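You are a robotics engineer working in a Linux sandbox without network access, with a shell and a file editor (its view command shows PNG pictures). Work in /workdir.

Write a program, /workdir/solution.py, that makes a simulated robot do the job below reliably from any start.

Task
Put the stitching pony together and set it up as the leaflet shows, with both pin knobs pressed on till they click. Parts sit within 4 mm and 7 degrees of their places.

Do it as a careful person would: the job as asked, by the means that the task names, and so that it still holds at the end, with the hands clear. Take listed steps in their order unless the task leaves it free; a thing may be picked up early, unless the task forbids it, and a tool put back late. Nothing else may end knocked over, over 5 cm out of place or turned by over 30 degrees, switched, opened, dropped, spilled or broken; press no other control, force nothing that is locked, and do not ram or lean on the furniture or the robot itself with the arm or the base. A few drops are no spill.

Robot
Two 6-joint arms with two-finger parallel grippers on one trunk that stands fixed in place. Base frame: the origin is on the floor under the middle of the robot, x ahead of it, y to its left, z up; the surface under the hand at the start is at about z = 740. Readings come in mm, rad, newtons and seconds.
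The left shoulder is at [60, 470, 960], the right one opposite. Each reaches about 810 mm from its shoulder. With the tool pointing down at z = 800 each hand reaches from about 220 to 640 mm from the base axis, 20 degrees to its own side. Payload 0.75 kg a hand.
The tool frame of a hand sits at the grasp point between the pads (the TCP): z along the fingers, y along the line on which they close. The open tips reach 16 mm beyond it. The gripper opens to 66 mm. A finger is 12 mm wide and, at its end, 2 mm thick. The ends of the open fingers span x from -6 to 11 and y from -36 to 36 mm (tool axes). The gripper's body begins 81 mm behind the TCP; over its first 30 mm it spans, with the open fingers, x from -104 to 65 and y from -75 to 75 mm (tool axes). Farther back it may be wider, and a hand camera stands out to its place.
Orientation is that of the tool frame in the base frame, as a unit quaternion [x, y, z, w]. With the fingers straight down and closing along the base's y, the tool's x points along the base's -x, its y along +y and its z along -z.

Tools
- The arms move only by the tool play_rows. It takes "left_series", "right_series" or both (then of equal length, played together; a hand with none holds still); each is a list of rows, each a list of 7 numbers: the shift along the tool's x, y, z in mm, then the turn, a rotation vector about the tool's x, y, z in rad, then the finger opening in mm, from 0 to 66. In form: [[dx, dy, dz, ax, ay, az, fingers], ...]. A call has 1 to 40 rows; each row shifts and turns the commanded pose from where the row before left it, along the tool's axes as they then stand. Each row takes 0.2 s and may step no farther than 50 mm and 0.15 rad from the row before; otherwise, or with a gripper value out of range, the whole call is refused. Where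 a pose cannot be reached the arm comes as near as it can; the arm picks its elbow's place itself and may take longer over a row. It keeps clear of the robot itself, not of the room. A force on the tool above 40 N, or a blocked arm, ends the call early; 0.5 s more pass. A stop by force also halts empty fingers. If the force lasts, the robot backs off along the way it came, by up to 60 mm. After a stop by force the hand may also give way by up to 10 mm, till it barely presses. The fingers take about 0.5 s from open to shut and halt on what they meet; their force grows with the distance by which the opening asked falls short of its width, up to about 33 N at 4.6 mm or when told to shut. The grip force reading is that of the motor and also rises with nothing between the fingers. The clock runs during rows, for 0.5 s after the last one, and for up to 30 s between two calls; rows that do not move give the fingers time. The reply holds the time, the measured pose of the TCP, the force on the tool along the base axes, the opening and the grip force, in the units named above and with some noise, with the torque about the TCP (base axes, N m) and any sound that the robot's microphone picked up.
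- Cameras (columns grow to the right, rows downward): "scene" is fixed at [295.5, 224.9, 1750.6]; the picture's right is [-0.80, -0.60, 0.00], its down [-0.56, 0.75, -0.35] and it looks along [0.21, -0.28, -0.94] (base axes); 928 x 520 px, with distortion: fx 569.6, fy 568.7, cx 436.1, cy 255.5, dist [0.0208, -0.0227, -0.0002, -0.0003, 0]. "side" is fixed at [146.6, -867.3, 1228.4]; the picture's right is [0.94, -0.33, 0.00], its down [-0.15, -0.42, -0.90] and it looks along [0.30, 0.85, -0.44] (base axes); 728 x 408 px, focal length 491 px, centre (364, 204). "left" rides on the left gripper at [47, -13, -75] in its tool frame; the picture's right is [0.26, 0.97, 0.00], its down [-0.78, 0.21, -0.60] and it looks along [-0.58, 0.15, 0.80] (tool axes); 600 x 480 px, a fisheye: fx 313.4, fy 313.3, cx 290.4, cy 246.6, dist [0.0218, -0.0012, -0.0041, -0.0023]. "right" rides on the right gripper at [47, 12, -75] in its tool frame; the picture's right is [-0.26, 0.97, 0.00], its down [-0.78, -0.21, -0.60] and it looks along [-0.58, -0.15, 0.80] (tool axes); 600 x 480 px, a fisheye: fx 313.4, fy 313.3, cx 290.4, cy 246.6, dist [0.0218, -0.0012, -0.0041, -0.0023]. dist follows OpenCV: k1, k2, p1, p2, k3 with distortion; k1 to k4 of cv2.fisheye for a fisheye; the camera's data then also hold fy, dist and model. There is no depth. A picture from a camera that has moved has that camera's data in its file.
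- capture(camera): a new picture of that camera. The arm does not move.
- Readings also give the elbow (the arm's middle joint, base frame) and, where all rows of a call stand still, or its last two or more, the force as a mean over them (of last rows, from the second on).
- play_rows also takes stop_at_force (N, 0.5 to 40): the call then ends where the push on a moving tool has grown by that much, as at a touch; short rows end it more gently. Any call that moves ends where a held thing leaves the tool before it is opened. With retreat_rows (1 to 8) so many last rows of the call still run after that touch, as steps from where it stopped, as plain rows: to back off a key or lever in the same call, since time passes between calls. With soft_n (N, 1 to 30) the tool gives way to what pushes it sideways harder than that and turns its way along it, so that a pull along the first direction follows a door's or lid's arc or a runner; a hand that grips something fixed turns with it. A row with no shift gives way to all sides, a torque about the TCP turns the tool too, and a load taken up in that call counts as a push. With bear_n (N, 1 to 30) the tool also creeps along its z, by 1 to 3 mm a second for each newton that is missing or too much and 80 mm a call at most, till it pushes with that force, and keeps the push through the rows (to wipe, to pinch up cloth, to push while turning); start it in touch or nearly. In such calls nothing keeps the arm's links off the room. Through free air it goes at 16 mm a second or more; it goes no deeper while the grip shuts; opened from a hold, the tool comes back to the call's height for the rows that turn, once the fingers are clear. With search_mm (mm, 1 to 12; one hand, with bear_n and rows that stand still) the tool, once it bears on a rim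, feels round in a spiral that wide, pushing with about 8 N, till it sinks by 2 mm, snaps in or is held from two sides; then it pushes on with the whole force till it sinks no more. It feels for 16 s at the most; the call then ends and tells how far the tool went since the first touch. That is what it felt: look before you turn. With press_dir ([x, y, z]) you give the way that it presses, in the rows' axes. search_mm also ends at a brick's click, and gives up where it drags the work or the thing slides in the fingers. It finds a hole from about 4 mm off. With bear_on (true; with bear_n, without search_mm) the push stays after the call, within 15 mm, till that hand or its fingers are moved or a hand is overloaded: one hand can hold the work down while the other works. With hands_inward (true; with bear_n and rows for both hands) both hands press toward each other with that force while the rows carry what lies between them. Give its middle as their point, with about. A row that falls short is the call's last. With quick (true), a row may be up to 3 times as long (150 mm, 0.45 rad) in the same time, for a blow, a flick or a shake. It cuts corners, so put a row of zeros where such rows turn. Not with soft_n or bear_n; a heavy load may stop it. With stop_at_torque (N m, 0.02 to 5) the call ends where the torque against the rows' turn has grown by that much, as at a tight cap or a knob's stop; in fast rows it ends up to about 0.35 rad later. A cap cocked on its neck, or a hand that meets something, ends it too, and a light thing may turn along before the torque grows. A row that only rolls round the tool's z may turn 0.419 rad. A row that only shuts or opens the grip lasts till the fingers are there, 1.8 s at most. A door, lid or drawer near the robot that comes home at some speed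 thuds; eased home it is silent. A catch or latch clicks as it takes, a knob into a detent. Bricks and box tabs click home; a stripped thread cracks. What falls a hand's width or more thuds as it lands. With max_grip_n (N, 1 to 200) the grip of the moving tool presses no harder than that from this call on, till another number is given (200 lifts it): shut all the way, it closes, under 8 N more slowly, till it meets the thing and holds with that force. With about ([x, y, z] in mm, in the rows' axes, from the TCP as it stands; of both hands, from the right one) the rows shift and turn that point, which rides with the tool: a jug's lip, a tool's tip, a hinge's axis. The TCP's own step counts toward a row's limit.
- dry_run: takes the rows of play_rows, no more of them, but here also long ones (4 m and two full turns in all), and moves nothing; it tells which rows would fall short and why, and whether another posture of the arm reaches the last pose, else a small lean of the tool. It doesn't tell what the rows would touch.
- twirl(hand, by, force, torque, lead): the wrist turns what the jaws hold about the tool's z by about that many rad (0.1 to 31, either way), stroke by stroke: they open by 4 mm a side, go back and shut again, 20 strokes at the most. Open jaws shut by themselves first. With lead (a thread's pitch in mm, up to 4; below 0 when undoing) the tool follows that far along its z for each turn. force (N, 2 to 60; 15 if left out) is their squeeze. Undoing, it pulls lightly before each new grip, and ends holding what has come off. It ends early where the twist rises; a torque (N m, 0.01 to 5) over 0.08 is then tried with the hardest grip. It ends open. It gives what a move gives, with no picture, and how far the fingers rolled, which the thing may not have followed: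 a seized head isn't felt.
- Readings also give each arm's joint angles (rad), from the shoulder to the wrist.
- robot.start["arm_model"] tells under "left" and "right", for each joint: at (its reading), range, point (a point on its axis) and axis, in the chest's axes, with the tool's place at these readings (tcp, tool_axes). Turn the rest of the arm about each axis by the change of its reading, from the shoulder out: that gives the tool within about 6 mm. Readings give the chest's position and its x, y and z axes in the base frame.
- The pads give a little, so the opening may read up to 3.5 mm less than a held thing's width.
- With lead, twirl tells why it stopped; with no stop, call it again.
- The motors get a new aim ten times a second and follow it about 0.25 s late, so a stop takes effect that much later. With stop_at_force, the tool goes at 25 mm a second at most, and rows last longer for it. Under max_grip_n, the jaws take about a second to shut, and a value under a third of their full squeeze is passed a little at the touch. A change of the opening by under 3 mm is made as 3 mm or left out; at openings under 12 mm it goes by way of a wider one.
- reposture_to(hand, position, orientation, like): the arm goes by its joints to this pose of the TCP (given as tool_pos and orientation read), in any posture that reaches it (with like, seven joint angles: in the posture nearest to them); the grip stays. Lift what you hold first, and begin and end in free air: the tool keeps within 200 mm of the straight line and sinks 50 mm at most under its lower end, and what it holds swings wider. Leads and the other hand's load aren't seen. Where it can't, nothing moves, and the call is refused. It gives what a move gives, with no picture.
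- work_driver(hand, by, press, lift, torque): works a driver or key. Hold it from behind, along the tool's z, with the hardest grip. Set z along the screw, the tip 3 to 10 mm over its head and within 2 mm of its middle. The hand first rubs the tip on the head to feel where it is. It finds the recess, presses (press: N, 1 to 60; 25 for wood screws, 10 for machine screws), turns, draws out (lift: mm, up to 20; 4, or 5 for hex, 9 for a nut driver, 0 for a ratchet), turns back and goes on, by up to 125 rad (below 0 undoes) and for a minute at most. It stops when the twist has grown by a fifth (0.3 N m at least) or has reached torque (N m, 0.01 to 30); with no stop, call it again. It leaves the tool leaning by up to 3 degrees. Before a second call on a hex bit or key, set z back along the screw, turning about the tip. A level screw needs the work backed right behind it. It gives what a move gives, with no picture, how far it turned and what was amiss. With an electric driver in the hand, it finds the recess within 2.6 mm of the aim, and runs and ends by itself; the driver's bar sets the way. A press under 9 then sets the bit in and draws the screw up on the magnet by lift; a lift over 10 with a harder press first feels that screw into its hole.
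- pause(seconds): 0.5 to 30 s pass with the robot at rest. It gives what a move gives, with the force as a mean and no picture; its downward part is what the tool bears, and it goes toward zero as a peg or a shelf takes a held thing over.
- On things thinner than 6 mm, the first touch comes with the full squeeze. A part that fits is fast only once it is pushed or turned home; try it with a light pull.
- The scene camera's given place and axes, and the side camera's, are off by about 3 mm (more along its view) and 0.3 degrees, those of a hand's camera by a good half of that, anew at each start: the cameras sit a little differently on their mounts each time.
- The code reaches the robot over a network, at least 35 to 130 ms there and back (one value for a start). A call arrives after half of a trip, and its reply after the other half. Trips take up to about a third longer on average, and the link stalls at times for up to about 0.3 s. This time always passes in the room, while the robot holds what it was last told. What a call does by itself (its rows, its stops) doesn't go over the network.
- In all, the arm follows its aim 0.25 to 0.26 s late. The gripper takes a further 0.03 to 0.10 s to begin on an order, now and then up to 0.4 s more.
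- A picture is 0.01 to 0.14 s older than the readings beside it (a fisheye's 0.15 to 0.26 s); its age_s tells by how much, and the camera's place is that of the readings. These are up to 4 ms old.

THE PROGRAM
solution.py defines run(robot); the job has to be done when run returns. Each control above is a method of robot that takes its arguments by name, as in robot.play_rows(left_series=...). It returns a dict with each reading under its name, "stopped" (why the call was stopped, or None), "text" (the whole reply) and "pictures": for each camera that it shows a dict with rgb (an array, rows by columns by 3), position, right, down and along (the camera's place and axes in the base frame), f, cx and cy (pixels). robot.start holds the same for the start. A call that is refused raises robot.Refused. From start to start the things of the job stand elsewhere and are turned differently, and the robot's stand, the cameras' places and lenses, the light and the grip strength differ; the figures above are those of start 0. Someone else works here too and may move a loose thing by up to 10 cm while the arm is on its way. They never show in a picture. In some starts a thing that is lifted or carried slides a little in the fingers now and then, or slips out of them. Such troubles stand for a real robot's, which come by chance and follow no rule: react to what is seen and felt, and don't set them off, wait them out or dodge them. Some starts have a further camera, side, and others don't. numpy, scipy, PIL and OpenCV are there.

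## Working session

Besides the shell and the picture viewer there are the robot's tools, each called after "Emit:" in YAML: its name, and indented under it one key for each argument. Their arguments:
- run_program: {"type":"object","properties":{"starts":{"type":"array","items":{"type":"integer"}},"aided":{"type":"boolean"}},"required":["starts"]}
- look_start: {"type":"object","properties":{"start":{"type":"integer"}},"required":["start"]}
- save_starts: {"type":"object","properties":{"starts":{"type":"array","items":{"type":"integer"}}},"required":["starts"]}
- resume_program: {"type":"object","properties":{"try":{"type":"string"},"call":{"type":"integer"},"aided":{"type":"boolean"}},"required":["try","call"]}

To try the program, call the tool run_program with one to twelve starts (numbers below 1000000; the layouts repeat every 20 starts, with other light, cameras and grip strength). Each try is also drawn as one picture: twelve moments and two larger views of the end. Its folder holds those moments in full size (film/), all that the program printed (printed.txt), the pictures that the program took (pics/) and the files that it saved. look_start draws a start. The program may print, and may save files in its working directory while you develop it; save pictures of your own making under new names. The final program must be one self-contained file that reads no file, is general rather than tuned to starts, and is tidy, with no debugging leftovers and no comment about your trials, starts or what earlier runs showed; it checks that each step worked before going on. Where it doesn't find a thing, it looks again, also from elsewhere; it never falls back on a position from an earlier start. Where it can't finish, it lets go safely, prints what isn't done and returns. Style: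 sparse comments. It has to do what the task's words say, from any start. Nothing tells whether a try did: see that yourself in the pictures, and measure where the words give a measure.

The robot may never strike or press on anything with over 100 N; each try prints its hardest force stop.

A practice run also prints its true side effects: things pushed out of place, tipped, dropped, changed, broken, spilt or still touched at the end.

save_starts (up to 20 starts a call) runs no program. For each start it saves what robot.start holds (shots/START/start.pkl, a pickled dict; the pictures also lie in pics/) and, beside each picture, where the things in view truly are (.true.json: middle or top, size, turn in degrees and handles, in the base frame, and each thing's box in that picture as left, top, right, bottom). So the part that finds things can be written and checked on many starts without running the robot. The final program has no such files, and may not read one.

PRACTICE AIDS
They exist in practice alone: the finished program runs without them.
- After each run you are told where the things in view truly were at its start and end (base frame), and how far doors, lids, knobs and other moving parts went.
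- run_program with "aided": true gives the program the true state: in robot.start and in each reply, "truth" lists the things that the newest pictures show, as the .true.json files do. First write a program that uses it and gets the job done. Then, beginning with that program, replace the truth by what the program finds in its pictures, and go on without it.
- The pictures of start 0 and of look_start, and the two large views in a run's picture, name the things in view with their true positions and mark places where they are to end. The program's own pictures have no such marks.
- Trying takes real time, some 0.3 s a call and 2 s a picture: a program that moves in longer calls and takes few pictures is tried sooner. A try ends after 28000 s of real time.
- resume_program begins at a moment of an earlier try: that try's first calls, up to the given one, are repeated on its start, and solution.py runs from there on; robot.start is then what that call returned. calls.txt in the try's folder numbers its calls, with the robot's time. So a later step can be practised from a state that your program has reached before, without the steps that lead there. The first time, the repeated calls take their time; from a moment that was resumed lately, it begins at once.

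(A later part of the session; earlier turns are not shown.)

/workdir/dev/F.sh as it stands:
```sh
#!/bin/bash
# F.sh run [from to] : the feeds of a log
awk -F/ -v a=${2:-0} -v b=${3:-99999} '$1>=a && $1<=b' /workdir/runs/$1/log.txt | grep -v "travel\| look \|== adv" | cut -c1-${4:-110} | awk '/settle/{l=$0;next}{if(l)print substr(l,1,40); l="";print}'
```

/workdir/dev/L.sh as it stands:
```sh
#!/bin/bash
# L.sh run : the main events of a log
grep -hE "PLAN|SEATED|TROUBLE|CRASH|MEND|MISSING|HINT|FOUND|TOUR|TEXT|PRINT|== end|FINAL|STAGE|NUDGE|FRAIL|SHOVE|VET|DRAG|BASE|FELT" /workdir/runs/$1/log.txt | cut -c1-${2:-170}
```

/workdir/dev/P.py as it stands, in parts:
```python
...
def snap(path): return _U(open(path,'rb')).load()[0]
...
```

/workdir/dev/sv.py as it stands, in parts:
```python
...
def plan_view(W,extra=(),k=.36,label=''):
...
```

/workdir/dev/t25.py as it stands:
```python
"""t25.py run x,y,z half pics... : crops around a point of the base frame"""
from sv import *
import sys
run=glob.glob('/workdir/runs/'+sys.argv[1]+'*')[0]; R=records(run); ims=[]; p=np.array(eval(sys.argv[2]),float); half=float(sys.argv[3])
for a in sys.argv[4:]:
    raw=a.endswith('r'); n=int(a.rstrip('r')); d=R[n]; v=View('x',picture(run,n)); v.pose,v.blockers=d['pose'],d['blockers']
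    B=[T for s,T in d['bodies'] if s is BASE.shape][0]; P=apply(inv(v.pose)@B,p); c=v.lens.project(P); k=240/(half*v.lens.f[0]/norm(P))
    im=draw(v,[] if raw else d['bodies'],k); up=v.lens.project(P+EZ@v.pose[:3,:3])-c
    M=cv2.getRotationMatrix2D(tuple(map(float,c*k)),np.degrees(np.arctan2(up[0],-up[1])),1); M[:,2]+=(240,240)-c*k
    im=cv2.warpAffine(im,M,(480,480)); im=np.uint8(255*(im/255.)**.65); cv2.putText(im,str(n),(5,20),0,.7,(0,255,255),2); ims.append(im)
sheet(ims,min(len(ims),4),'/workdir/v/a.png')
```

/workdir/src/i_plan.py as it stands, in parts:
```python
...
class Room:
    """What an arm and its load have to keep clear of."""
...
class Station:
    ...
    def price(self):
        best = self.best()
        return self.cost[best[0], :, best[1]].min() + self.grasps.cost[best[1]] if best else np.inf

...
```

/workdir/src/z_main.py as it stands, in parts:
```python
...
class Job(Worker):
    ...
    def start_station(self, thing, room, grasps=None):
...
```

```bash
cd /workdir
for s in 24 25 26 27 31 32 33 34; do echo "== $s"; bash dev/L.sh 029_start$s 140 | grep -E "TROUBLE|CRASH|MEND|MISSING|HINT|FOUND|TOUR|PRINT|== end|NUDGE|FRAIL|DRAG|STAGE" ; done
```

```text
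== 24
34/16   FRAIL knob False inf
34/16   FRAIL knob True 7.41
79/33 HINT spacer True 0.89 [554.7 366.4 781.0]
86/36 FOUND spacer True 0.82 [554.8 366.7 781.0] [0.0 -0.0 1.0]
619/198 MEND draw bar 21.14 0.71 1.42
971/301 HINT blue reel True 0.64 [323.1 -97.3 764.5]
978/304 FOUND blue reel True 0.77 [323.2 -97.9 764.5] [0.0 -0.0 1.0]
1480/466 PRINT The stitching pony is set up.
1480/466 == end cpu 131.88 t 2118.80
== 25
34/16 STAGE knob (left left) 13.20 [368.2 -121.3 740.0]
1190/357 MEND spacer 27.62 4.31 11.37
1192/359   FRAIL spacer False inf
1192/359   FRAIL spacer True inf
1194/360   FRAIL spacer False inf
1194/360   FRAIL spacer True inf
1196/361 TROUBLE no way to place the spacer
1200/363   FRAIL spacer False inf
1200/363   FRAIL spacer True 4.65
1205/366   FRAIL spacer False inf
1205/366   FRAIL spacer True inf
1207/367   FRAIL spacer False inf
1207/367   FRAIL spacer True inf
1209/368 TROUBLE no way to place the spacer
1213/370   FRAIL spacer False inf
1213/370   FRAIL spacer True inf
1215/371 TROUBLE no way to place the spacer
1219/373   FRAIL spacer False inf
1219/373   FRAIL spacer True inf
1221/374 TROUBLE no way to place the spacer
1225/376   FRAIL spacer False inf
1225/376   FRAIL spacer True inf
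1227/377 NUDGE spacer right [478.5 6.0 815.9] [18.4 12.2 0.0] [0.9 0.1 -0.5] 847.97 1.36 [498.0 14.7 815.9] 8.57
1236/379   NUDGED True [17.3 0.2 5.4] 8.81
1238/381 MISSING spacer (0.08 0.02)
1247/385 HINT spacer True 0.58 [581.8 670.6 810.5]
1252/387 TOUR spacer 0.53
1280/401 FOUND spacer False 0.33 [581.8 670.6 810.5] [-0.4 -0.4 -0.8]
1282/403 HINT spacer True 0.72 [593.7 687.6 779.7]
1287/405 TOUR spacer 0.58
1315/419 FOUND spacer True 0.43 [835.5 496.8 788.3] [0.0 0.1 1.0]
1326/427 HINT spacer False 0.39 [835.5 496.8 760.0]
1331/429 TOUR spacer 0.52
1359/443 FOUND spacer True 0.52 [845.0 491.9 783.1] [-0.1 0.0 1.0]
1359/443   FRAIL spacer False inf
1359/443   FRAIL spacer True 3.99
1368/449 HINT spacer True 0.34 [849.9 494.3 761.9]
1373/451 FOUND spacer True 0.63 [874.8 538.7 766.8] [0.1 -1.0 -0.0]
1373/451   FRAIL spacer False inf
1373/451   FRAIL spacer True inf
1377/453   FRAIL spacer False inf
1377/453   FRAIL spacer True inf
1379/454 TROUBLE no way to place the spacer
1383/456   FRAIL spacer False inf
1383/456   FRAIL spacer True inf
1385/457 TROUBLE no way to place the spacer
1389/459   FRAIL spacer False inf
1389/459   FRAIL spacer True inf
1391/460 TROUBLE no way to place the spacer
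1395/462   FRAIL spacer False inf
1395/462   FRAIL spacer True inf
1397/463 TROUBLE no way to place the spacer
1399/463 PRINT Not done: spacer
1399/463 == end cpu 333.16 t 2179.20
== 26
34/16 STAGE washer (left left) 12.44 [411.5 27.7 740.0]
68/27   FRAIL knob False inf
68/27   FRAIL knob True 7.07
231/80 TROUBLE no clear way for the left arm
335/114 TROUBLE stopped in row 6 (right hand): the held thing left the tool; the commanded pose is now the measured one
342/118 HINT cover True 0.81 [370.7 64.0 751.3]
349/121 FOUND cover True 0.91 [370.8 64.3 751.3] [-0.0 -0.0 1.0]
414/145 HINT cover True 0.81 [539.4 -70.5 751.3]
421/148 FOUND cover True 0.94 [539.6 -70.4 751.3] [0.0 -0.0 1.0]
626/207 MEND draw bar 20.61 0.87 1.74
720/230 MEND washer 20.07 1.41 1.38
1254/387 MEND knob 1.15 0.38 1.26
1438/443 MEND spacer 2.25 1.39 2.72
1439/443 TROUBLE no way to push the spacer home
1467/459 PRINT The stitching pony is set up.
1467/459 == end cpu 149.87 t 2014.40
== 27
34/16   FRAIL jaw False inf
34/16   FRAIL jaw True 4.96
65/27 STAGE knob (right left) 11.76 [364.8 -1.8 740.0]
863/268 MEND reel pin 12.03 0.35 1.66
1047/323 HINT blue reel True 0.70 [456.2 97.1 764.5]
1054/326 FOUND blue reel True 0.78 [455.9 97.4 764.5] [-0.0 0.0 1.0]
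1122/348 HINT blue reel True 0.53 [483.7 80.6 826.7]
1129/351 FOUND blue reel True 0.86 [516.1 89.0 759.1] [-0.9 0.4 0.0]
1136/354 MEND reel pin 4.44 1.89 0.51
1151/358   FRAIL blue reel False inf
1151/358   FRAIL blue reel True inf
1153/359 NUDGE blue reel left [516.3 89.0 759.1] [-30.8 1.4 0.0] [0.4 -0.2 -0.9] 774.46 0.33 [486.5 94.0 759.1] 8.10
1162/361   NUDGED True [8.3 -5.5 -0.1] 8.45
1164/363   FRAIL blue reel False inf
1164/363   FRAIL blue reel True inf
1166/364 NUDGE blue reel left [494.9 88.5 758.9] [34.3 6.8 0.0] [0.1 -0.2 -1.0] 780.74 0.55 [529.4 93.4 758.9] 4.23
1172/366   NUDGED True [-5.4 2.2 0.1] 8.32
1174/368   FRAIL blue reel False inf
1174/368   FRAIL blue reel True inf
1176/369 NUDGE blue reel left [524.1 95.7 758.9] [20.0 12.0 0.0] [0.0 0.0 -1.0] 776.78 1.00 [540.7 97.3 758.9] 23.85
1184/371   NUDGED True [2.3 0.2 0.1] 18.56
1186/373   FRAIL blue reel False inf
1186/373   FRAIL blue reel True inf
1188/374 NUDGE blue reel left [542.9 97.4 758.9] [33.1 3.0 0.0] [0.5 -0.2 -0.8] 776.32 0.35 [576.0 98.2 758.9] 5.17
1195/376   NUDGED True [-2.1 0.6 0.1] 1.74
1197/378   FRAIL blue reel False inf
1197/378   FRAIL blue reel True inf
1199/379 NUDGE blue reel left [573.9 98.8 758.9] [33.7 6.7 -0.0] [0.4 -0.0 -0.9] 781.59 -4.87 [607.4 101.3 758.9] 9.68
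1205/381   NUDGED True [-2.2 -2.0 0.0] 0.82
1207/383 TROUBLE no way to place the blue reel
1211/385 TROUBLE no way to place the blue reel
1215/387 TROUBLE no way to place the blue reel
1219/389 TROUBLE no way to place the blue reel
1223/391 TROUBLE no way to place the blue reel
1227/393 TROUBLE no way to place the blue reel
1231/395 TROUBLE no way to place the blue reel
1235/397 TROUBLE no way to place the blue reel
1237/397 PRINT Not done: blue reel, knob, knob, needle case, beeswax
1237/397 == end cpu 190.84 t 1733.10
== 31
34/16 STAGE beeswax (left right) 10.51 [373.0 -62.0 740.0]
317/106 TROUBLE no clear way for the right arm
353/118 TROUBLE no clear way for the right arm
777/226 MEND wedge 9.89 0.83 2.61
1270/360 TROUBLE missed the knob
1489/439 PRINT The stitching pony is set up.
1489/439 == end cpu 135.79 t 1930.20
== 32
700/200 MISSING needle case (0.29 nan)
1360/403 PRINT The stitching pony is set up.
1360/403 == end cpu 120.52 t 1689.00
== 33
34/16 STAGE cover (left left) 10.75 [353.5 85.6 740.0]
69/27 STAGE needle case (left left) 9.72 [448.5 10.5 740.0]
228/80 TROUBLE no clear way for the left arm
259/91 TROUBLE no clear way for the left arm
278/98 MISSING wedge (0.02 0.04)
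285/102 HINT jaw True 0.89 [366.9 325.8 756.2]
292/105 FOUND jaw True 0.87 [366.7 326.2 756.0] [-0.9 -0.3 0.1]
295/107 HINT wedge True 0.43 [382.5 338.7 749.8]
302/110 TOUR wedge 0.38
331/124 FOUND wedge True 0.80 [380.2 339.0 748.6] [1.0 0.0 -0.0]
654/222 MEND draw bar 72.51 2.97 4.92
1211/370 TROUBLE stopped in row 36 (right hand): the held thing left the tool; the commanded pose is now the measured one
1218/374 HINT knob True 0.63 [312.6 116.4 750.9]
1225/377 FOUND knob True 0.91 [311.4 115.5 749.0] [-0.0 0.0 1.0]
1342/415 MISSING beeswax (0.00 nan)
1350/419 HINT beeswax True 0.51 [508.7 7.0 795.1]
1357/422 FOUND beeswax True 0.79 [521.5 7.5 751.7] [0.0 0.0 -1.0]
1467/464 MEND wedge 0.21 1.19 4.74
1514/478 PRINT The stitching pony is set up.
1514/478 == end cpu 157.15 t 2080.30
== 34
34/16 STAGE jaw (left left) 9.78 [385.9 588.2 747.9]
66/27 STAGE knob (left left) 12.72 [356.8 -1.7 740.0]
528/174 MEND draw bar 42.03 0.62 1.49
1444/444 PRINT The stitching pony is set up.
1444/444 == end cpu 132.83 t 1836.50
```

View /workdir/runs/029_start25/film.png

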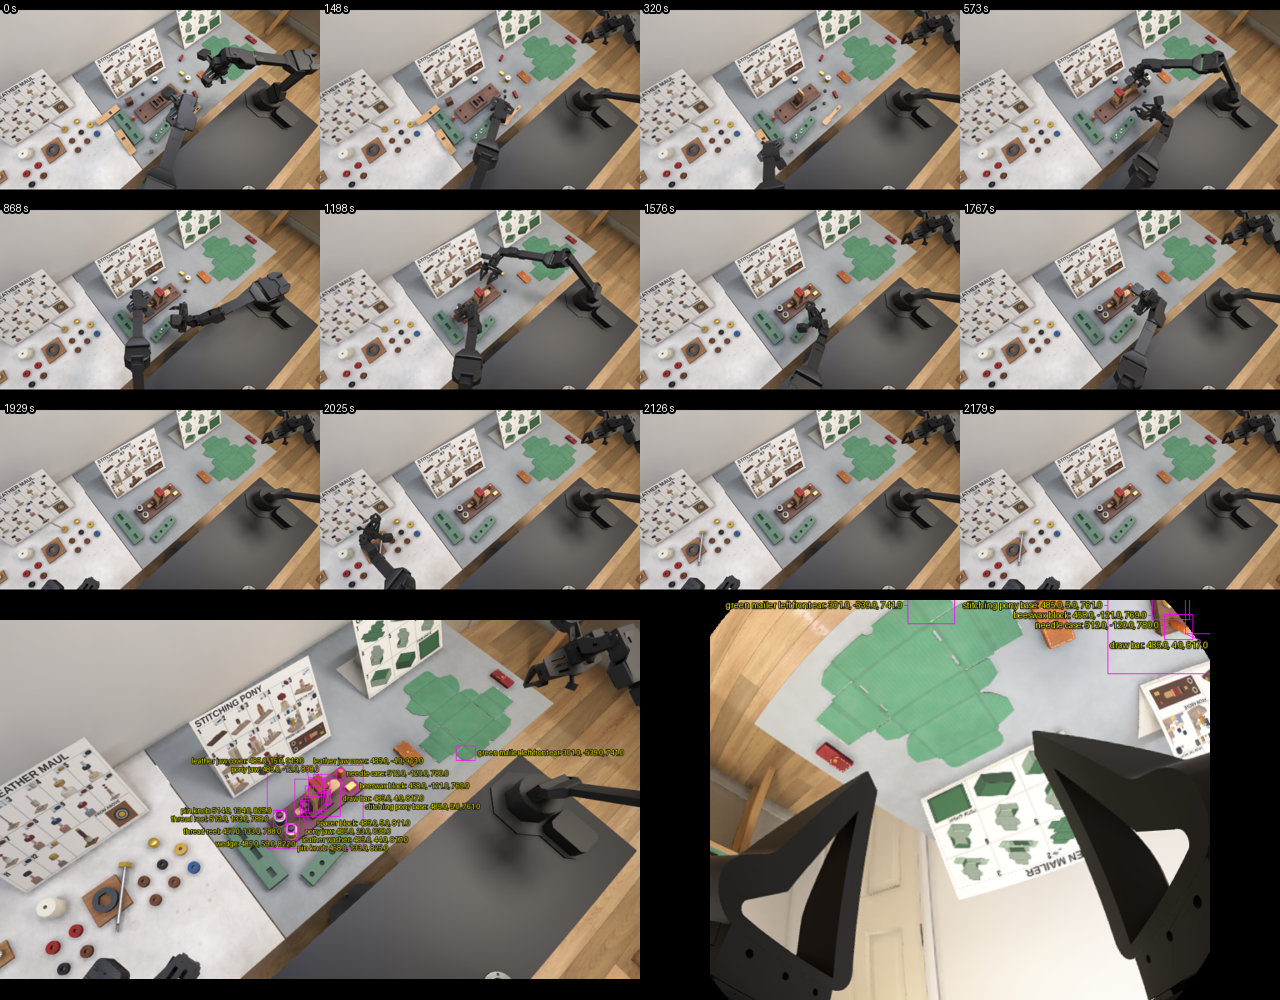

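```bash
cd /workdir; grep -h "look .* spacer" runs/029_start25/log.txt | tail -32 | head -16 | cut -c1-130; echo; awk -F/ '$1>=1075 && $1<=1150' runs/029_start27/log.txt | grep -v "travel\|settle\|look .* base" | cut -c1-150
```

```text
116/41     look left spacer (True 0 0.91 155 0.48) [0.3 -0.0 -0.1 -0.0 -0.1 0.0]
121/42     look right spacer (True 0 0.83 113 0.30) [-0.1 -0.4 0.1 -0.2 0.0 -0.2]
122/43     look left spacer (True 0 0.88 127 1.53) [-0.3 0.4 -0.3 0.2 0.2 0.2]
1166/345     look left spacer (True 1 0.71 78 1.71) [0.9 0.1 0.8 0.8 -0.6 -1.5]
1168/346     look left spacer (True 0 0.62 65 0.75) [0.0 0.0 0.2 0.0 0.1 -0.1]
1170/347     look left spacer (True 2 0.69 70 1.86) [0.7 -2.6 24.8 -1.8 0.5 -2.9]
1173/348     look right spacer (True 0 0.64 60 3.58) [2.3 -0.1 1.2 0.9 -0.2 -6.5]
1186/355     look left spacer (False 0 0.39 62 0.89) [0.0 0.0 0.0 0.0 0.0 0.0]
1188/356     look left spacer (False 0 0.09 16 0.57) [0.0 0.0 0.0 0.0 0.0 0.0]
1190/357     look left spacer (False 0 0.41 58 1.03) [0.0 0.0 0.0 0.0 0.0 0.0]
1194/360     look left spacer (True 1 0.64 68 1.95) [-0.5 -2.9 1.6 -1.4 -0.2 6.4]
1196/361     look left spacer (True 2 0.91 93 2.51) [-0.4 -8.9 -24.3 -5.0 -0.4 3.3]
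1203/364     look left spacer (True 1 0.78 74 2.86) [-0.2 11.0 1.9 8.1 0.6 2.3]
1207/367     look left spacer (True 0 0.74 77 0.57) [0.0 0.5 -0.2 0.1 -0.1 -0.2]
1209/368     look left spacer (True 0 0.73 77 0.57) [-0.0 0.2 -0.1 -0.0 -0.0 0.0]
1215/371     look left spacer (True 0 0.76 78 0.38) [-0.1 0.2 -0.1 -0.0 0.0 0.0]

1076/333     look left blue reel (True 0 0.84 130 0.41) [0.0 -0.0 0.0 0.0 -0.0 0.4]
1078/334     look left blue reel (True 0 0.85 144 0.40) [-0.0 -0.1 0.0 -0.1 0.0 0.3]
1080/335     look right reel pin (False 0 0.18 28 0.69) [0.0 0.0 0.0 0.0 0.0 0.0]
1080/335     look right blue reel (True 0 0.84 74 0.43) [0.2 0.3 -0.0 0.4 -0.2 -0.0]
1081/336     look left reel pin (False 0 0.51 25 1.27) [0.0 0.0 0.0 0.0 0.0 0.0]
1081/336     look left blue reel (True 0 0.88 143 0.55) [-0.2 -0.3 0.0 -0.4 0.2 0.4]
1084/337     look right reel pin (False 0 0.18 27 0.35) [0.0 0.0 0.0 0.0 0.0 0.0]
1084/337     look right blue reel (True 0 0.84 75 0.28) [0.1 0.2 0.0 0.2 -0.2 -0.1]
1085/338     look left reel pin (False 0 0.39 29 1.50) [0.0 0.0 0.0 0.0 0.0 0.0]
1085/338     look left blue reel (True 0 0.85 143 0.35) [-0.1 -0.2 -0.0 -0.2 0.1 0.2]
1085/338   doubt [2.0 2.2 4.5 2.1 1.9 2.7]
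1088/338   feed 61.57 [0.1 -0.8 0.7] [-4.6 6.1 0.4]
1089/338   feed 58.57 [-0.7 1.0 -3.3] [1.2 -0.5 2.4]
1090/338   feed 54.00 [-0.7 0.8 -2.8] [-0.1 -1.4 2.1]
1091/338   feed 48.12 [0.2 1.0 -1.5] [-3.4 3.8 0.9]
1092/338   feed 45.12 [0.0 1.4 -2.7] [0.6 -0.7 2.5]
1093/338   feed 42.12 [-0.6 1.8 -4.4] [6.9 -7.2 -1.2]
1094/338   feed 36.12 [-1.7 2.3 -5.5] [-6.8 7.2 0.1]
1095/338   feed 30.12 [-0.5 0.3 -1.3] [-1.5 2.6 2.0]
1096/338   feed 27.12 [-1.5 1.5 -5.0] [-5.5 4.9 0.2]
1097/338   feed 21.12 [-1.1 1.3 -3.8] [-6.1 6.5 0.6]
1098/338   feed 15.12 [0.3 0.4 0.2] [1.6 -1.5 5.6]
1099/338   feed 12.12 [1.4 -0.5 3.1] [1.5 -0.7 6.6]
1100/338   feed 9.12 [2.4 -1.4 5.8] [-0.4 -0.5 8.2]
1101/338     push 3 [2.1 -1.8 5.7] [1.0 -0.8 8.8]
1102/338     push 6 [1.1 -1.1 5.6] [0.3 0.0 8.9]
1103/338     push 9 [0.6 -0.8 5.6] [-1.2 1.6 12.2]
1105/339     look right reel pin None [0.0 0.0 0.0 0.0 0.0 0.0]
1105/339     look right blue reel (True 0 0.77 79 1.44) [0.5 0.9 0.1 1.5 -0.9 -0.0]
1106/340     look left reel pin (True 0 0.72 23 2.05) [1.4 -0.4 6.0 1.8 -1.5 -0.0]
1106/340     look left blue reel (True 0 0.91 138 0.44) [0.2 0.3 -0.1 0.3 -0.2 0.1]
1106/340   gauge 8.73 2.93 0.39
1111/341     look right reel pin (False 0 0.27 9 1.03) [0.0 0.0 0.0 0.0 0.0 0.0]
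1111/341     look right blue reel (False 0 0.17 93 1.78) [0.0 0.0 0.0 0.0 0.0 0.0]
1112/342     look left reel pin (False 0 0.00 21 0.00) [0.0 0.0 0.0 0.0 0.0 0.0]
1112/342     look left blue reel (False 0 0.08 143 1.33) [0.0 0.0 0.0 0.0 0.0 0.0]
1112/342   SEATED blue reel False [8.9 2.8 0.5] [1.8 1.4 13.3 0.4 0.7 0.1]
1115/343     look left blue reel (False 0 0.07 148 0.73) [0.0 0.0 0.0 0.0 0.0 0.0]
1117/344     look left blue reel (False 0 0.20 150 1.58) [0.0 0.0 0.0 0.0 0.0 0.0]
1117/344 == advance cpu 117.40 t 1483.60
1122/348 HINT blue reel True 0.53 [483.7 80.6 826.7]
1129/351 FOUND blue reel True 0.86 [516.1 89.0 759.1] [-0.9 0.4 0.0]
1132/352     look left reel pin (False 0 0.09 68 0.56) [0.0 0.0 0.0 0.0 0.0 0.0]
1134/353     look left reel pin (False 0 0.09 61 0.27) [0.0 0.0 0.0 0.0 0.0 0.0]
1136/354     look left reel pin (False 0 0.12 67 1.06) [0.0 0.0 0.0 0.0 0.0 0.0]
1136/354 MEND reel pin 4.44 1.89 0.51
1137/354   SHOVE reel pin left 4.44 0.13
1139/355     look left reel pin (False 0 0.42 36 2.78) [0.0 0.0 0.0 0.0 0.0 0.0]
1141/355   feed 7.34 [-1.2 -1.2 0.4] [0.3 -0.6 2.6]
1142/355   feed 4.34 [-0.4 -0.9 -0.3] [-3.1 3.5 0.0]
1143/355   feed 1.34 [0.0 -0.5 -1.2] [-3.6 2.8 1.4]
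1144/355   feed -1.66 [-1.7 -0.9 -1.8] [0.7 -1.3 1.9]
1145/355   feed -4.66 [-1.7 -0.2 -2.9] [-4.5 4.7 0.8]
1146/355   feed -8.00 [-0.4 0.1 -1.2] [1.0 -2.2 3.6]
1149/356     look left reel pin (False 0 0.54 30 2.61) [0.0 0.0 0.0 0.0 0.0 0.0]
1149/356   SHOVED reel pin [-0.0 1.9 0.5]
1149/356 == advance cpu 120.46 t 1552.80
```

```bash
cd /workdir; cat dev/sv.py dev/P.py dev/show.py | head -90
```

```text
from P import *
import pickle, glob, json, time
SH={'left':np.array([60.,470,960]),'right':np.array([60.,-470,960])}
def load(s): return pickle.load(open(glob.glob(f'/workdir/runs/01[01]_start{s}/log.pkl')[0],'rb'))
def truth(s): return json.load(open(f'/workdir/shots/{s % 20}/pics/000_scene.true.json'))['things']
def shots(s, W=None):
    W = W or Scene(SH); out=[]
    for name,pic,rd in load(s):
        for h,(q,w) in rd.items(): W.limbs[h].read(q,w)
        out.append(Shot(W,name,pic))
    return W,out
def draw(shot, bodies, scale=1., blockers=False, label=None, colours=None):
    im=cv2.resize(shot.rgb[:,:,::-1],None,fx=scale,fy=scale,interpolation=cv2.INTER_CUBIC)
    for k in range(len(bodies)):
        o=Outline(shot,shot.pose,bodies,k,3/scale,shot.blockers)
        if len(o.index):
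            for u,v in (shot.lens.project(apply(inv(shot.pose)@bodies[k][1],o.points))+.5)*scale-.5: cv2.circle(im,(int(u*16),int(v*16)),11,colours[k] if colours else (255,255,0),-1,cv2.LINE_AA,4)
    if blockers:
        m=np.zeros(shot.rgb.shape[:2],np.uint8)
        for sh,T in shot.blockers: silhouette(shot,shot.pose,sh,T,m,1)
        m=cv2.resize(m,im.shape[1::-1],interpolation=cv2.INTER_NEAREST); im[cv2.morphologyEx(m,cv2.MORPH_GRADIENT,np.ones((2,2),np.uint8))>0]=(0,255,255)
    if label is not None: cv2.putText(im,str(label),(5,20),0,.7,(0,255,255),2)
    return im
def sheet(ims,cols,fn,size=None):
    h=max(i.shape[0] for i in ims); w=max(i.shape[1] for i in ims)
    if size: w,h=size; ims=[cv2.resize(i,None,fx=min(w/i.shape[1],h/i.shape[0]),fy=min(w/i.shape[1],h/i.shape[0]),interpolation=cv2.INTER_AREA)[:h,:w] for i in ims]
    ims=[np.pad(i,((0,h-i.shape[0]),(0,w-i.shape[1]),(0,0))) for i in ims]
    while len(ims)%cols: ims.append(ims[0]*0)
    cv2.imwrite(fn,np.vstack([np.hstack(ims[i:i+cols]) for i in range(0,len(ims),cols)]))
KINDS={k.name:k for k in (BASE,RACK,TRAY,BAR,JAW,SPACER,COVER,BLUE_REEL,GOLD_REEL,NEEDLE_CASE,WAX,WEDGE,WASHER,KNOB,PIN,LEAFLET)}
def world(s):
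    d=pickle.load(open(f'/workdir/dev/w{s}.pkl','rb')); W=Scene(SH); W.edge,W.clutter,W.unsafe=d['edge'],d['clutter'],d['unsafe']
    for k,(n,T) in enumerate(d['things']): (W.things[k] if k<19 else W.add(KINDS[n])).put(T)
    for h,(a,z,c) in d['limbs'].items(): l=W.limbs[h]; l.shoulder.T,l.joints.zeros,l.camera.T=a,z,c
    return W
def plan_view(W,extra=(),k=.36,label=''):
    im=np.full((int(760*k),int(1400*k),3),200,np.uint8); px=lambda P: np.int32(np.c_[(720-P[:,1])*k,(960-P[:,0])*k])
    for P,c in ((W.unsafe,(170,170,170)),(W.clutter,(255,0,255))):
        for u,v in px(P): cv2.circle(im,(int(u),int(v)),1,c,-1)
    cols=[(20,50,110),(60,160,230),(0,0,230),(0,0,0),(120,120,120),(255,255,255),(230,0,0),(0,130,130),(0,90,255),(0,230,230),(0,160,0)]
    for sh,T in sorted(W.bodies()+list(extra),key=lambda b:apply(b[1],b[0].middle)[2]-1000*(b[0] is LEAFLET.shape)):
        for p in sh.pieces:
            if p.mat is not None: cv2.fillConvexPoly(im,cv2.convexHull(px(apply(T,p.verts))),cols[sh.mats[1] if len(sh.mats)==4 and sh.mats[0]==CREAM else p.mat])
    cv2.line(im,(0,int((960-W.edge[0])*k)),(2000,int((960-W.edge[0])*k)),(0,0,0)); cv2.putText(im,str(label),(5,20),0,.7,(0,0,200),2); return im
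import os; os.environ["OMP_NUM_THREADS"]=os.environ["OPENBLAS_NUM_THREADS"]="1"
import glob as _g
for _f in sorted(_g.glob('/workdir/src/[a-z]_*.py')): exec(compile(open(_f).read(), _f, 'exec'))
np.set_printoptions(suppress=True, precision=2, linewidth=200)
exec(compile(open('/workdir/dev/wrap.py').read(),'/workdir/dev/wrap.py','exec'))
import __main__ as _m
for _k,_v in list(globals().items()):
    if isinstance(_v,type): setattr(_m,_k,_v)
def snap(path): return _U(open(path,'rb')).load()[0]
def records(run):
    f=open(run+'/shots.pkl','rb'); out={}
    while True:
        try: d=_U(f).load(); out[d['n']]=d
        except EOFError: return out
def picture(run,n):
    p,buf=_pk.load(open(f'{run}/my/{n}.pkl','rb')); p['rgb']=cv2.imdecode(buf,1); return p
def note(*a):
    if not isinstance(a[0],Shot) and os.environ.get('V'): print(*map(_f,a))
Job.advance = _advance
"""show.py run n[:cx,cy,half] ... -> v/a.png"""
from sv import *
import sys
run=glob.glob('/workdir/runs/'+sys.argv[1]+'*')[0]; R=records(run); ims=[]
for a in sys.argv[2:]:
    raw=a.endswith('r'); a=a.rstrip('r'); n,_,box=a.partition(':'); n=int(n); d=R.get(n); v=View('x',picture(run,n))
    k=1. if not box else 300/int(box.split(',')[2])
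    if d: v.pose,v.blockers=d['pose'],d['blockers']
    im=draw(v,d['bodies'] if d and not raw else [],k)
    if box:
        cx,cy,h=map(int,box.split(',')); x0,y0=max(int((cx-h)*k),0),max(int((cy-.8*h)*k),0); im=im[y0:y0+480,x0:x0+600].copy()
    cv2.putText(im,str(n),(5,20),0,.7,(0,255,255),2); ims.append(im)
sheet(ims,min(len(ims),3),'/workdir/v/a.png',(600,480) if len(ims)>1 else None)
```

```bash
cd /workdir/dev; awk -F/ '$1>=800 && $1<=1000' ../runs/029_start27/log.txt | grep -E "SEATED|FELT|gauge|MEND|SHOVED|look .* reel pin" | cut -c1-130 | tail -32; python3 t25.py 029_start27 "(-128,0,55)" 75 288 291 335r 336 339r 340r 341r 342r
```

```text
823/254     look right reel pin (False 0 0.29 34 1.80) [0.0 0.0 0.0 0.0 0.0 0.0]
824/255     look left reel pin (True 0 0.81 71 0.14) [0.0 0.0 -0.1 -0.0 0.0 -0.0]
827/256     look right reel pin (False 0 0.30 36 0.88) [0.0 0.0 0.0 0.0 0.0 0.0]
828/257     look left reel pin (True 0 0.79 71 0.17) [-0.0 -0.0 0.0 -0.1 0.1 -0.0]
842/258     look right reel pin (False 0 0.51 27 3.06) [0.0 0.0 0.0 0.0 0.0 0.0]
843/259     look left reel pin (True 0 0.86 57 1.36) [-1.0 -0.3 0.2 -0.5 1.6 0.0]
843/259   gauge 11.83 0.69 1.51
848/260     look right reel pin (False 0 0.48 57 3.78) [0.0 0.0 0.0 0.0 0.0 0.0]
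849/261     look left reel pin (False 0 0.43 90 1.61) [0.0 0.0 0.0 0.0 0.0 0.0]
849/261   SEATED reel pin False [12.0 0.4 1.7] [-0.7 -0.2 12.0 -0.7 1.5 -0.1]
853/262     look left reel pin (False 0 0.25 87 1.72) [0.0 0.0 0.0 0.0 0.0 0.0]
855/263     look left reel pin (False 0 0.16 70 1.28) [0.0 0.0 0.0 0.0 0.0 0.0]
859/266     look left reel pin (False 0 0.29 86 1.87) [0.0 0.0 0.0 0.0 0.0 0.0]
861/267     look left reel pin (False 0 0.08 62 1.24) [0.0 0.0 0.0 0.0 0.0 0.0]
863/268     look left reel pin (False 0 0.26 86 2.01) [0.0 0.0 0.0 0.0 0.0 0.0]
863/268 MEND reel pin 12.03 0.35 1.66
866/269     look left reel pin (False 0 0.49 30 1.68) [0.0 0.0 0.0 0.0 0.0 0.0]
880/270     look left reel pin (True 0 0.59 22 0.46) [0.3 -0.6 -1.6 -0.7 0.3 0.0]
880/270   SHOVED reel pin [-1.6 0.7 2.2]
909/281     look left reel pin (True 0 0.89 33 0.41) [-0.0 0.1 -0.1 0.0 0.0 -0.0]
910/282     look right reel pin (True 0 0.83 52 0.19) [-0.0 0.0 0.0 0.0 0.0 -0.1]
913/283     look left reel pin (True 0 0.91 31 0.26) [-0.0 0.0 -0.1 -0.0 0.0 -0.0]
914/284     look right reel pin (True 0 0.78 51 0.50) [0.1 -0.0 -0.1 -0.0 -0.0 -0.1]
924/284   FELT gold reel 0.75 [-0.0 1.1 0.0]
931/285     look left reel pin (True 0 0.68 15 0.22) [0.0 -0.0 0.1 0.0 -0.0 -0.0]
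932/286     look right reel pin (True 0 0.69 25 2.29) [0.1 -0.2 1.0 -0.5 -0.5 -0.0]
932/286   gauge -0.94 0.80 0.61
937/287     look left reel pin (True 0 0.84 14 0.33) [-0.0 0.0 0.1 0.1 0.0 0.0]
938/288     look right reel pin (True 0 0.69 25 0.11) [-0.0 -0.0 0.0 -0.0 0.0 -0.0]
938/288   SEATED gold reel True [-0.9 0.9 0.5] [-0.8 0.4 -0.4 -0.2 -0.1 0.4]
999/310     look right reel pin (False 0 0.21 31 0.78) [0.0 0.0 0.0 0.0 0.0 0.0]
1000/311     look left reel pin (False 0 0.32 19 0.55) [0.0 0.0 0.0 0.0 0.0 0.0]
```

View /workdir/v/a.png

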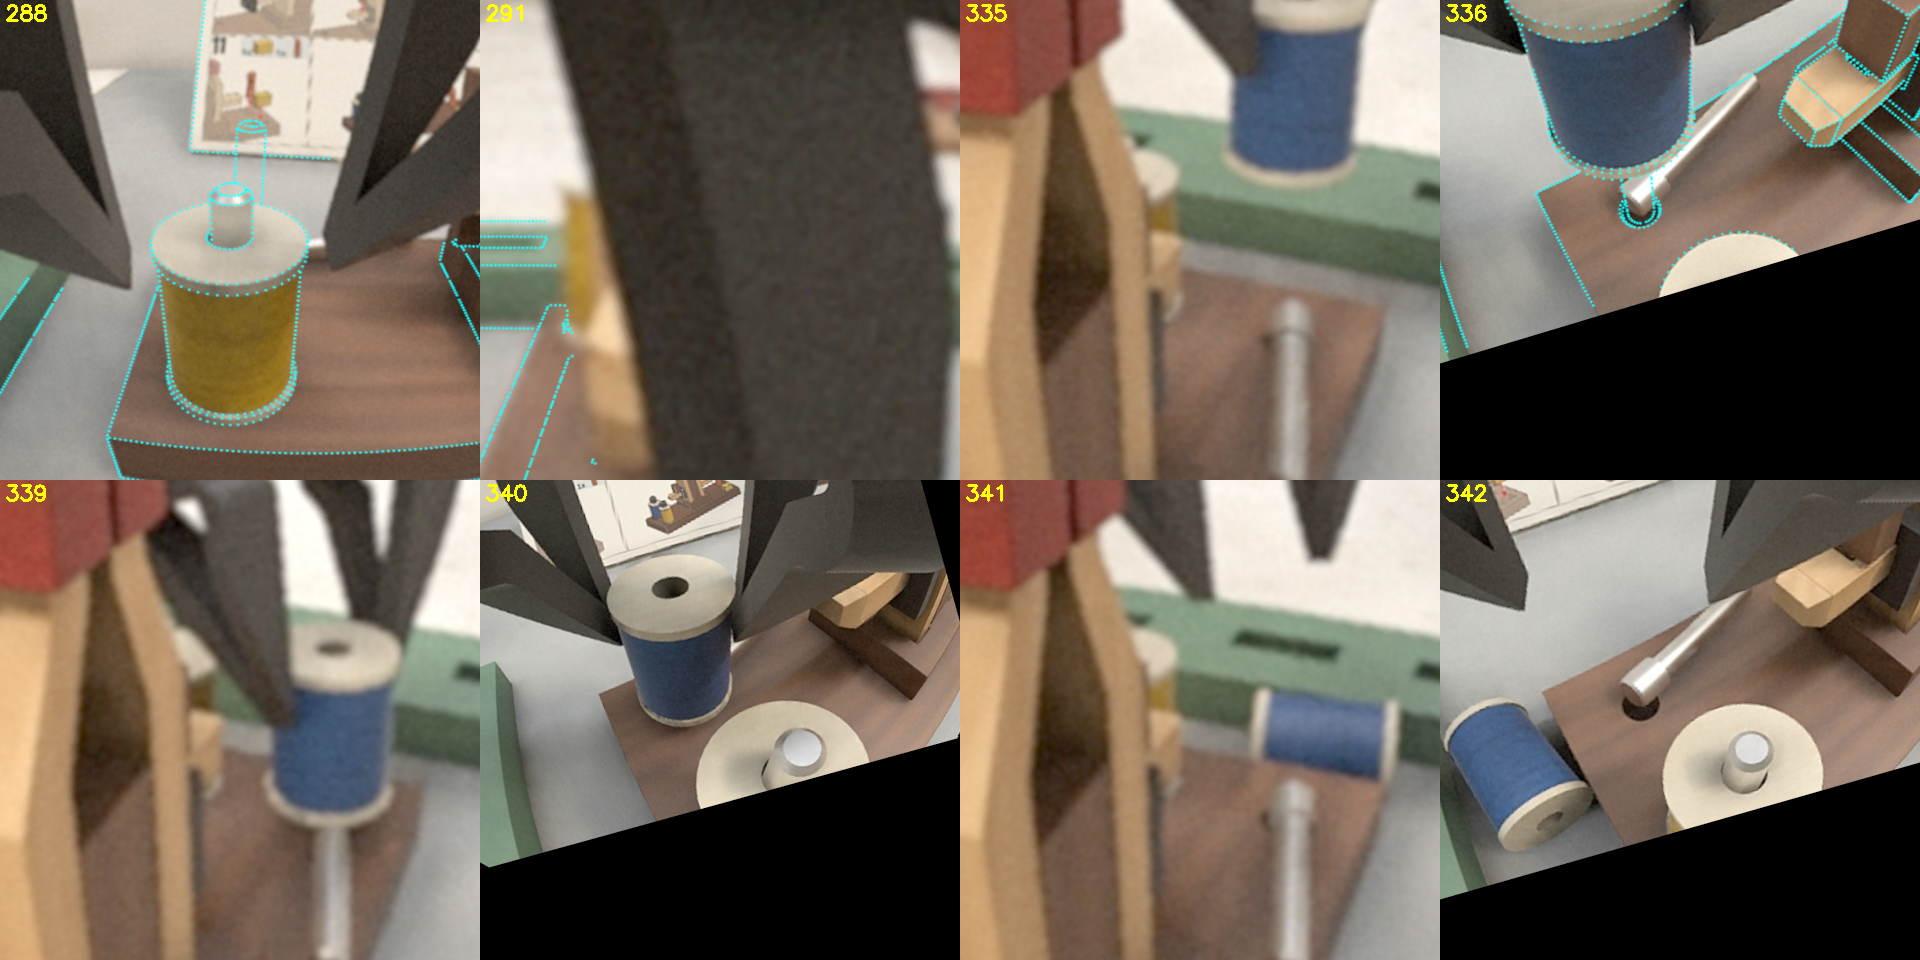

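```bash
cd /workdir/dev; bash F.sh 029_start27 826 845 120; cat > t27.py <<'E'
from sv import *
import sys
job=snap(sys.argv[1]); W=job.scene
th=[t for t in W.parts if t.kind.name==sys.argv[2] and not t.seat][0]
print(th.pose, th.parent, th.shunned and len(th.shunned))
for room in (Room(W,[th]),Room(W,W.things)):
    st=job.start_station(th,room); print(np.isfinite(st.cost).sum(), st.price())
im=plan_view(W,k=.7); cv2.imwrite('/workdir/v/a.png',im)
E
ls ../runs/029_start27/snap11*; python3 t27.py ../runs/029_start27/snap1149.pkl "blue reel"
```

```text
828/257   doubt [0.4 0.2 0.5 0.3 0.5 1.4]
832/257   settle 4 [-0.2 -0.6 -0.8] 0.20
833/257   feed 14.69 [-1.4 0.3 -1.0] [-3.2 3.3 1.3]
834/257   feed 11.69 [-0.3 0.3 2.0] [0.2 -0.7 1.2]
835/257   feed 9.00 [0.3 0.0 3.1] [-1.3 1.5 4.3]
836/257   feed 9.05 [0.5 -0.1 3.0] [-1.5 2.0 5.8]
837/257   feed 6.05 [0.7 -0.3 5.9] [-6.3 6.6 5.6]
838/257     push 3 [0.6 -1.2 5.5] [-2.1 1.8 3.8]
839/257     push 6 [0.2 -0.7 5.6] [-4.7 4.6 4.9]
840/257     push 9 [0.2 -0.6 5.6] [7.5 -6.3 10.2]
843/259   gauge 11.83 0.69 1.51
../runs/029_start27/snap1117.pkl
../runs/029_start27/snap1149.pkl
../runs/029_start27/snap1162.pkl
../runs/029_start27/snap1172.pkl
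../runs/029_start27/snap1184.pkl
../runs/029_start27/snap1195.pkl
[[ -0.08  -0.18   0.98 492.07]
 [  0.41   0.89   0.20  84.04]
 [ -0.91   0.42   0.00 759.06]
 [  0.00   0.00   0.00   1.00]] None []
604 inf
604 0.2026028395899941
```

```bash
cd /workdir/dev; python3 t27.py ../runs/029_start27/snap1195.pkl "blue reel"; cd ..; for s in 24 25 26 27 31 32 33 34; do echo "== $s: $(awk '/ deliver /{k=$3 $4; sub(/seat|relay/,"",k)} /FELT/{printf "F(%s) ",$(NF-3)} / gauge /{printf "%s:%d ",substr(k,1,6),$3}' runs/029_start$s/log.txt)"; done
```

```text
[[ -0.05  -0.11   0.99 549.53]
 [  0.41   0.90   0.12  95.76]
 [ -0.91   0.42  -0.00 758.97]
 [  0.00   0.00   0.00   1.00]] None []
400 inf
400 0.20253343743173374
== 24: spacer:0 F(27.50) jaw:27 F(4.19) jaw:0 jaw:1 F(27.70) jaw:27 F(2.14) jaw:0 cover:1 F(18.91) cover:19 cover:7 drawba:20 washer:-1 F(14.08) wedge:1 reelpi:0 reelpi:0 bluere:0 goldre:0 knob:0 knob:1 needle:1 beeswa:0 
== 25: spacer:0 jaw:0 F(-0.65) jaw:0 cover:0 F(0.40) cover:0 drawba:-1 washer:-1 wedge:-2 reelpi:0 reelpi:1 goldre:0 bluere:0 knob:1 F(12.30) knob:12 knob:0 beeswa:0 needle:1 
== 26: spacer:0 jaw:0 F(28.83) jaw:29 F(1.43) jaw:0 F(1.08) cover:0 cover:-1 drawba:20 washer:18 F(14.62) wedge:0 reelpi:0 reelpi:0 bluere:0 goldre:0 knob:1 F(2.93) knob:0 F(15.43) needle:15 F(0.70) needle:0 F(0.50) beeswa:0 
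== 27: spacer:0 jaw:0 jaw:1 jaw:0 jaw:0 cover:0 cover:0 drawba:-1 washer:-2 wedge:-1 reelpi:0 reelpi:11 F(0.75) goldre:0 bluere:14 bluere:8 
== 31: spacer:0 jaw:0 jaw:0 F(1.53) jaw:0 cover:0 cover:0 drawba:-1 washer:-1 wedge:9 reelpi:0 reelpi:1 F(61.57) goldre:62 goldre:-1 bluere:0 F(11.52) knob:11 F(11.41) knob:11 knob:0 F(11.23) knob:11 knob:0 F(1.34) needle:0 beeswa:0 
== 32: spacer:0 jaw:0 jaw:1 jaw:0 cover:0 cover:0 drawba:-1 drawba:-1 washer:-1 F(8.27) wedge:0 F(-0.23) reelpi:0 F(-0.06) reelpi:0 F(62.27) goldre:63 goldre:0 bluere:0 knob:0 F(2.21) knob:0 needle:0 beeswa:0 
== 33: F(0.55) spacer:0 F(0.89) jaw:0 jaw:0 jaw:0 cover:0 F(1.92) cover:0 drawba:70 washer:-1 wedge:0 F(1.06) reelpi:0 reelpi:1 bluere:0 goldre:0 knob:1 knob:1 needle:1 beeswa:1 
== 34: spacer:0 jaw:0 F(28.18) jaw:28 F(1.04) jaw:1 cover:-1 cover:0 drawba:43 washer:-1 F(11.72) wedge:1 reelpi:0 F(2.38) reelpi:0 bluere:0 goldre:0 knob:0 knob:0 F(16.52) needle:16 needle:1 beeswa:0 
```

View /workdir/v/a.png

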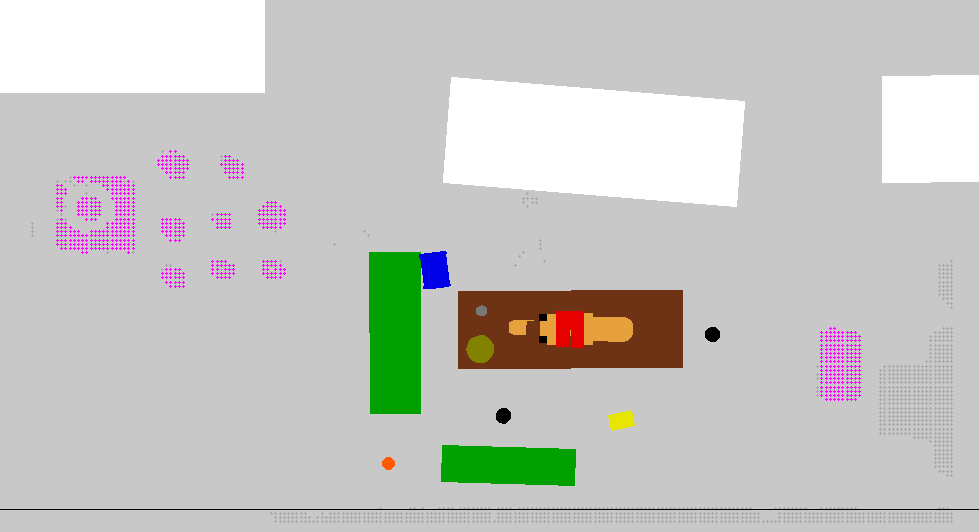

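```bash
cd /workdir; f(){ awk -F/ -v a=$2 -v b=$3 '$1>=a && $1<=b' runs/029_start$1/log.txt | grep -v "settle\|look .* base\| feed" | cut -c1-${4:-125}; echo; }; f 33 200 280; f 31 305 320;  f 26 222 233
```

```text
200/69     look right jaw (True 0 0.87 60 1.78) [-4.2 -0.2 -0.0 -0.1 1.6 -0.3]
201/70     look left jaw (True 0 0.83 128 0.75) [-1.0 -0.1 0.3 -0.0 0.5 -0.0]
201/70   gauge 0.30 2.19 1.60
206/71     look right jaw (True 0 0.93 81 1.41) [0.8 0.6 -0.4 0.7 -1.5 -0.4]
207/72     look left jaw (True 0 0.71 171 1.35) [-0.6 -0.5 0.2 -0.4 0.3 0.2]
207/72   SEATED jaw True [0.3 1.5 0.6] [-0.9 1.7 0.3 0.1 0.4 -0.4]
207/72 == advance cpu 57.36 t 325.20
209/74 PLAN jaw (left) 11.26 grasp [11.5 0.0 109.5] [-1.0 0.0 -0.1] 43.80 0
210/74 travel right miss [-7.5 -9.8 -3.5 3.1 13.6 2.2]
211/74 travel left miss [0.8 5.8 -0.8 -4.7 -2.7 6.1]
212/75     look left jaw (True 0 0.93 267 0.99) [-0.2 -0.1 -0.3 -0.3 0.0 -0.1]
213/75 travel left miss [-1.3 2.7 -3.1 13.5 1.2 -4.7]
214/76     look left jaw (True 0 0.92 257 0.42) [0.0 -0.0 -0.0 0.0 -0.0 -0.0]
217/77     look left jaw (True 0 0.88 242 0.42) [-0.0 0.1 0.0 0.0 -0.0 -0.0]
222/78     look left jaw (True 0 0.86 240 0.89) [0.0 0.0 -0.0 0.0 -0.0 0.0]
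223/78   gripped 43.20 43.80
224/79     look left jaw (True 0 0.85 205 0.25) [0.0 -0.3 -0.1 -0.2 0.0 0.1]
225/79   draw -0.46
226/79   draw -1.22
228/80     look left jaw (True 0 0.75 206 0.44) [0.5 -0.1 0.0 -0.0 -0.2 0.0]
228/80   lifted 43.20 [-1.0 0.0 0.5 0.1 -0.1 -0.2]
228/80 == advance cpu 58.66 t 352.10
228/80   deliver jaw seat [483.8 182.6 753.6] [-0.0 0.0 1.0]
228/80 TROUBLE no clear way for the left arm
228/80 == advance cpu 63.72 t 352.10
228/80   deliver jaw relay [629.4 576.8 748.0] [1.0 0.0 0.0]
229/80 travel left miss [-0.9 2.5 -7.8 1.3 5.8 -1.4]
230/81     look left jaw (True 0 0.89 205 0.51) [0.8 0.1 0.1 0.1 -0.4 0.1]
231/81 travel left miss [-1.7 0.5 -2.8 -3.6 3.7 -3.1]
232/82     look left jaw (True 0 0.91 216 0.35) [-0.2 0.0 -0.0 0.0 0.1 0.1]
236/82   down [-0.0 -2.2 -0.3 -0.0 -0.1 0.5]
241/83     look left jaw (True 0 0.95 254 0.45) [0.0 0.2 0.1 0.1 -0.1 0.0]
241/83 == advance cpu 64.26 t 374.10
243/85 PLAN jaw (left) 10.14 grasp [12.4 0.0 105.2] [-1.0 0.0 -0.3] 43.80 0
244/85 travel left miss [0.8 -2.8 1.3 -1.3 1.0 -3.2]
245/86     look left jaw (True 0 0.91 233 1.04) [0.0 -0.0 0.3 -0.0 -0.0 0.0]
246/86 travel left miss [1.0 -0.7 -7.1 -3.7 3.5 9.4]
247/87     look left jaw (True 0 0.94 215 1.01) [0.0 0.1 0.2 0.0 -0.0 0.0]
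250/88     look left jaw (True 0 0.94 212 0.53) [0.0 0.0 0.0 0.0 0.0 -0.0]
253/89     look left jaw (True 0 0.94 206 0.52) [-0.0 -0.0 0.0 -0.0 0.0 -0.0]
254/89   gripped 43.40 43.80
255/90     look left jaw (True 0 0.96 168 0.41) [0.2 -0.4 0.1 -0.2 -0.0 -0.1]
256/90   draw -1.96
257/90   draw -4.33
259/91     look left jaw (True 0 0.93 183 0.38) [0.0 -0.0 0.1 -0.0 0.0 0.1]
259/91   lifted 43.40 [-0.1 -0.0 1.2 -0.1 -0.2 -0.2]
259/91 == advance cpu 65.60 t 394.70
259/91   deliver jaw seat [483.8 182.6 753.6] [0.0 0.0 1.0]
259/91 TROUBLE no clear way for the left arm
259/91 == advance cpu 70.28 t 394.70
259/91   deliver jaw relay [387.4 253.7 740.0] [0.0 0.0 1.0]
260/91 travel left miss [4.1 6.5 -4.0 0.4 7.0 5.2]
261/92     look left jaw (True 0 0.92 180 0.55) [-0.2 0.0 -0.2 0.0 0.1 -0.2]
262/92 travel left miss [0.5 -0.9 2.3 -1.5 -2.6 -2.4]
263/93     look left jaw (True 0 0.92 182 0.36) [-0.0 -0.0 -0.0 -0.0 0.0 -0.1]
267/93   down [-3.0 -0.2 0.6 -0.1 1.0 -0.1]
272/94     look left jaw (False 0 0.06 216 0.28) [0.0 0.0 0.0 0.0 0.0 0.0]
273/94 travel left miss [-1.2 0.5 -1.1 0.8 -0.8 -1.3]
274/95     look left jaw (False 0 0.10 191 1.30) [0.0 0.0 0.0 0.0 0.0 0.0]
275/95 travel left miss [0.5 -4.2 11.8 -3.0 -8.0 -3.0]
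276/96     look left jaw (False 0 0.05 228 0.83) [0.0 0.0 0.0 0.0 0.0 0.0]
276/96 == advance cpu 72.82 t 429.90
278/98 MISSING wedge (0.02 0.04)
279/98 travel left miss [2.4 -3.8 1.8 -3.1 -4.3 7.7]
280/99     look left wedge (False 0 0.09 89 2.55) [0.0 0.0 0.0 0.0 0.0 0.0]

309/103     look right cover (True 0 0.99 127 0.45) [-0.0 -0.0 0.0 0.0 -0.0 0.0]
310/103   gripped 50.10 50.50
311/104     look right cover (True 0 1.00 95 0.43) [-0.3 -0.0 0.1 -0.1 -0.1 -0.0]
312/104   draw 1.91
313/104   draw 1.83
315/105     look right cover (True 0 0.99 94 0.40) [-0.1 -0.1 -0.0 0.0 0.1 -0.0]
315/105   lifted 50.10 [0.6 -0.1 0.3 -0.0 -0.1 -0.1]
315/105 == advance cpu 60.74 t 441.00
315/105   deliver cover seat [476.1 11.8 902.7] [0.0 -0.0 1.0]
316/105 travel right miss [-12.5 6.0 -23.7 -9.3 11.2 8.1]
317/106     look right cover (True 0 0.98 94 0.28) [0.0 -0.0 0.0 -0.0 -0.0 -0.1]
317/106 TROUBLE no clear way for the right arm
317/106 == advance cpu 65.47 t 450.10
317/106   deliver cover relay [478.9 -197.0 740.0] [0.0 0.0 1.0]
318/106 travel right miss [1.8 3.8 7.1 -1.9 -8.3 -2.1]
319/107     look right cover (True 0 0.98 94 0.20) [-0.0 -0.0 -0.0 0.0 -0.0 0.0]
320/107 travel right miss [0.7 -2.4 2.6 -9.0 -3.4 8.2]

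225/78     look left jaw (True 0 0.84 264 0.69) [-0.0 -0.0 -0.0 -0.0 0.0 0.0]
226/78   gripped 43.10 43.80
227/79     look left jaw (True 0 0.83 229 0.68) [0.2 -0.5 -0.5 -0.2 -0.1 0.3]
228/79   draw -0.32
229/79   draw 0.23
231/80     look left jaw (True 0 0.84 228 0.36) [-0.2 -0.1 -0.0 -0.1 0.1 0.1]
231/80   lifted 43.10 [0.9 0.0 0.5 0.4 -0.0 -0.3]
231/80 == advance cpu 59.49 t 342.90
231/80   deliver jaw seat [532.2 132.2 753.7] [0.0 -0.0 1.0]
231/80 TROUBLE no clear way for the left arm
231/80 == advance cpu 64.20 t 342.90
231/80   deliver jaw relay [662.7 531.6 748.0] [1.0 0.0 0.0]
232/80 travel left miss [0.8 -1.1 6.7 0.6 -2.1 -2.3]
233/81     look left jaw (True 0 0.90 228 0.33) [-0.1 0.0 -0.1 -0.0 0.0 -0.0]
```

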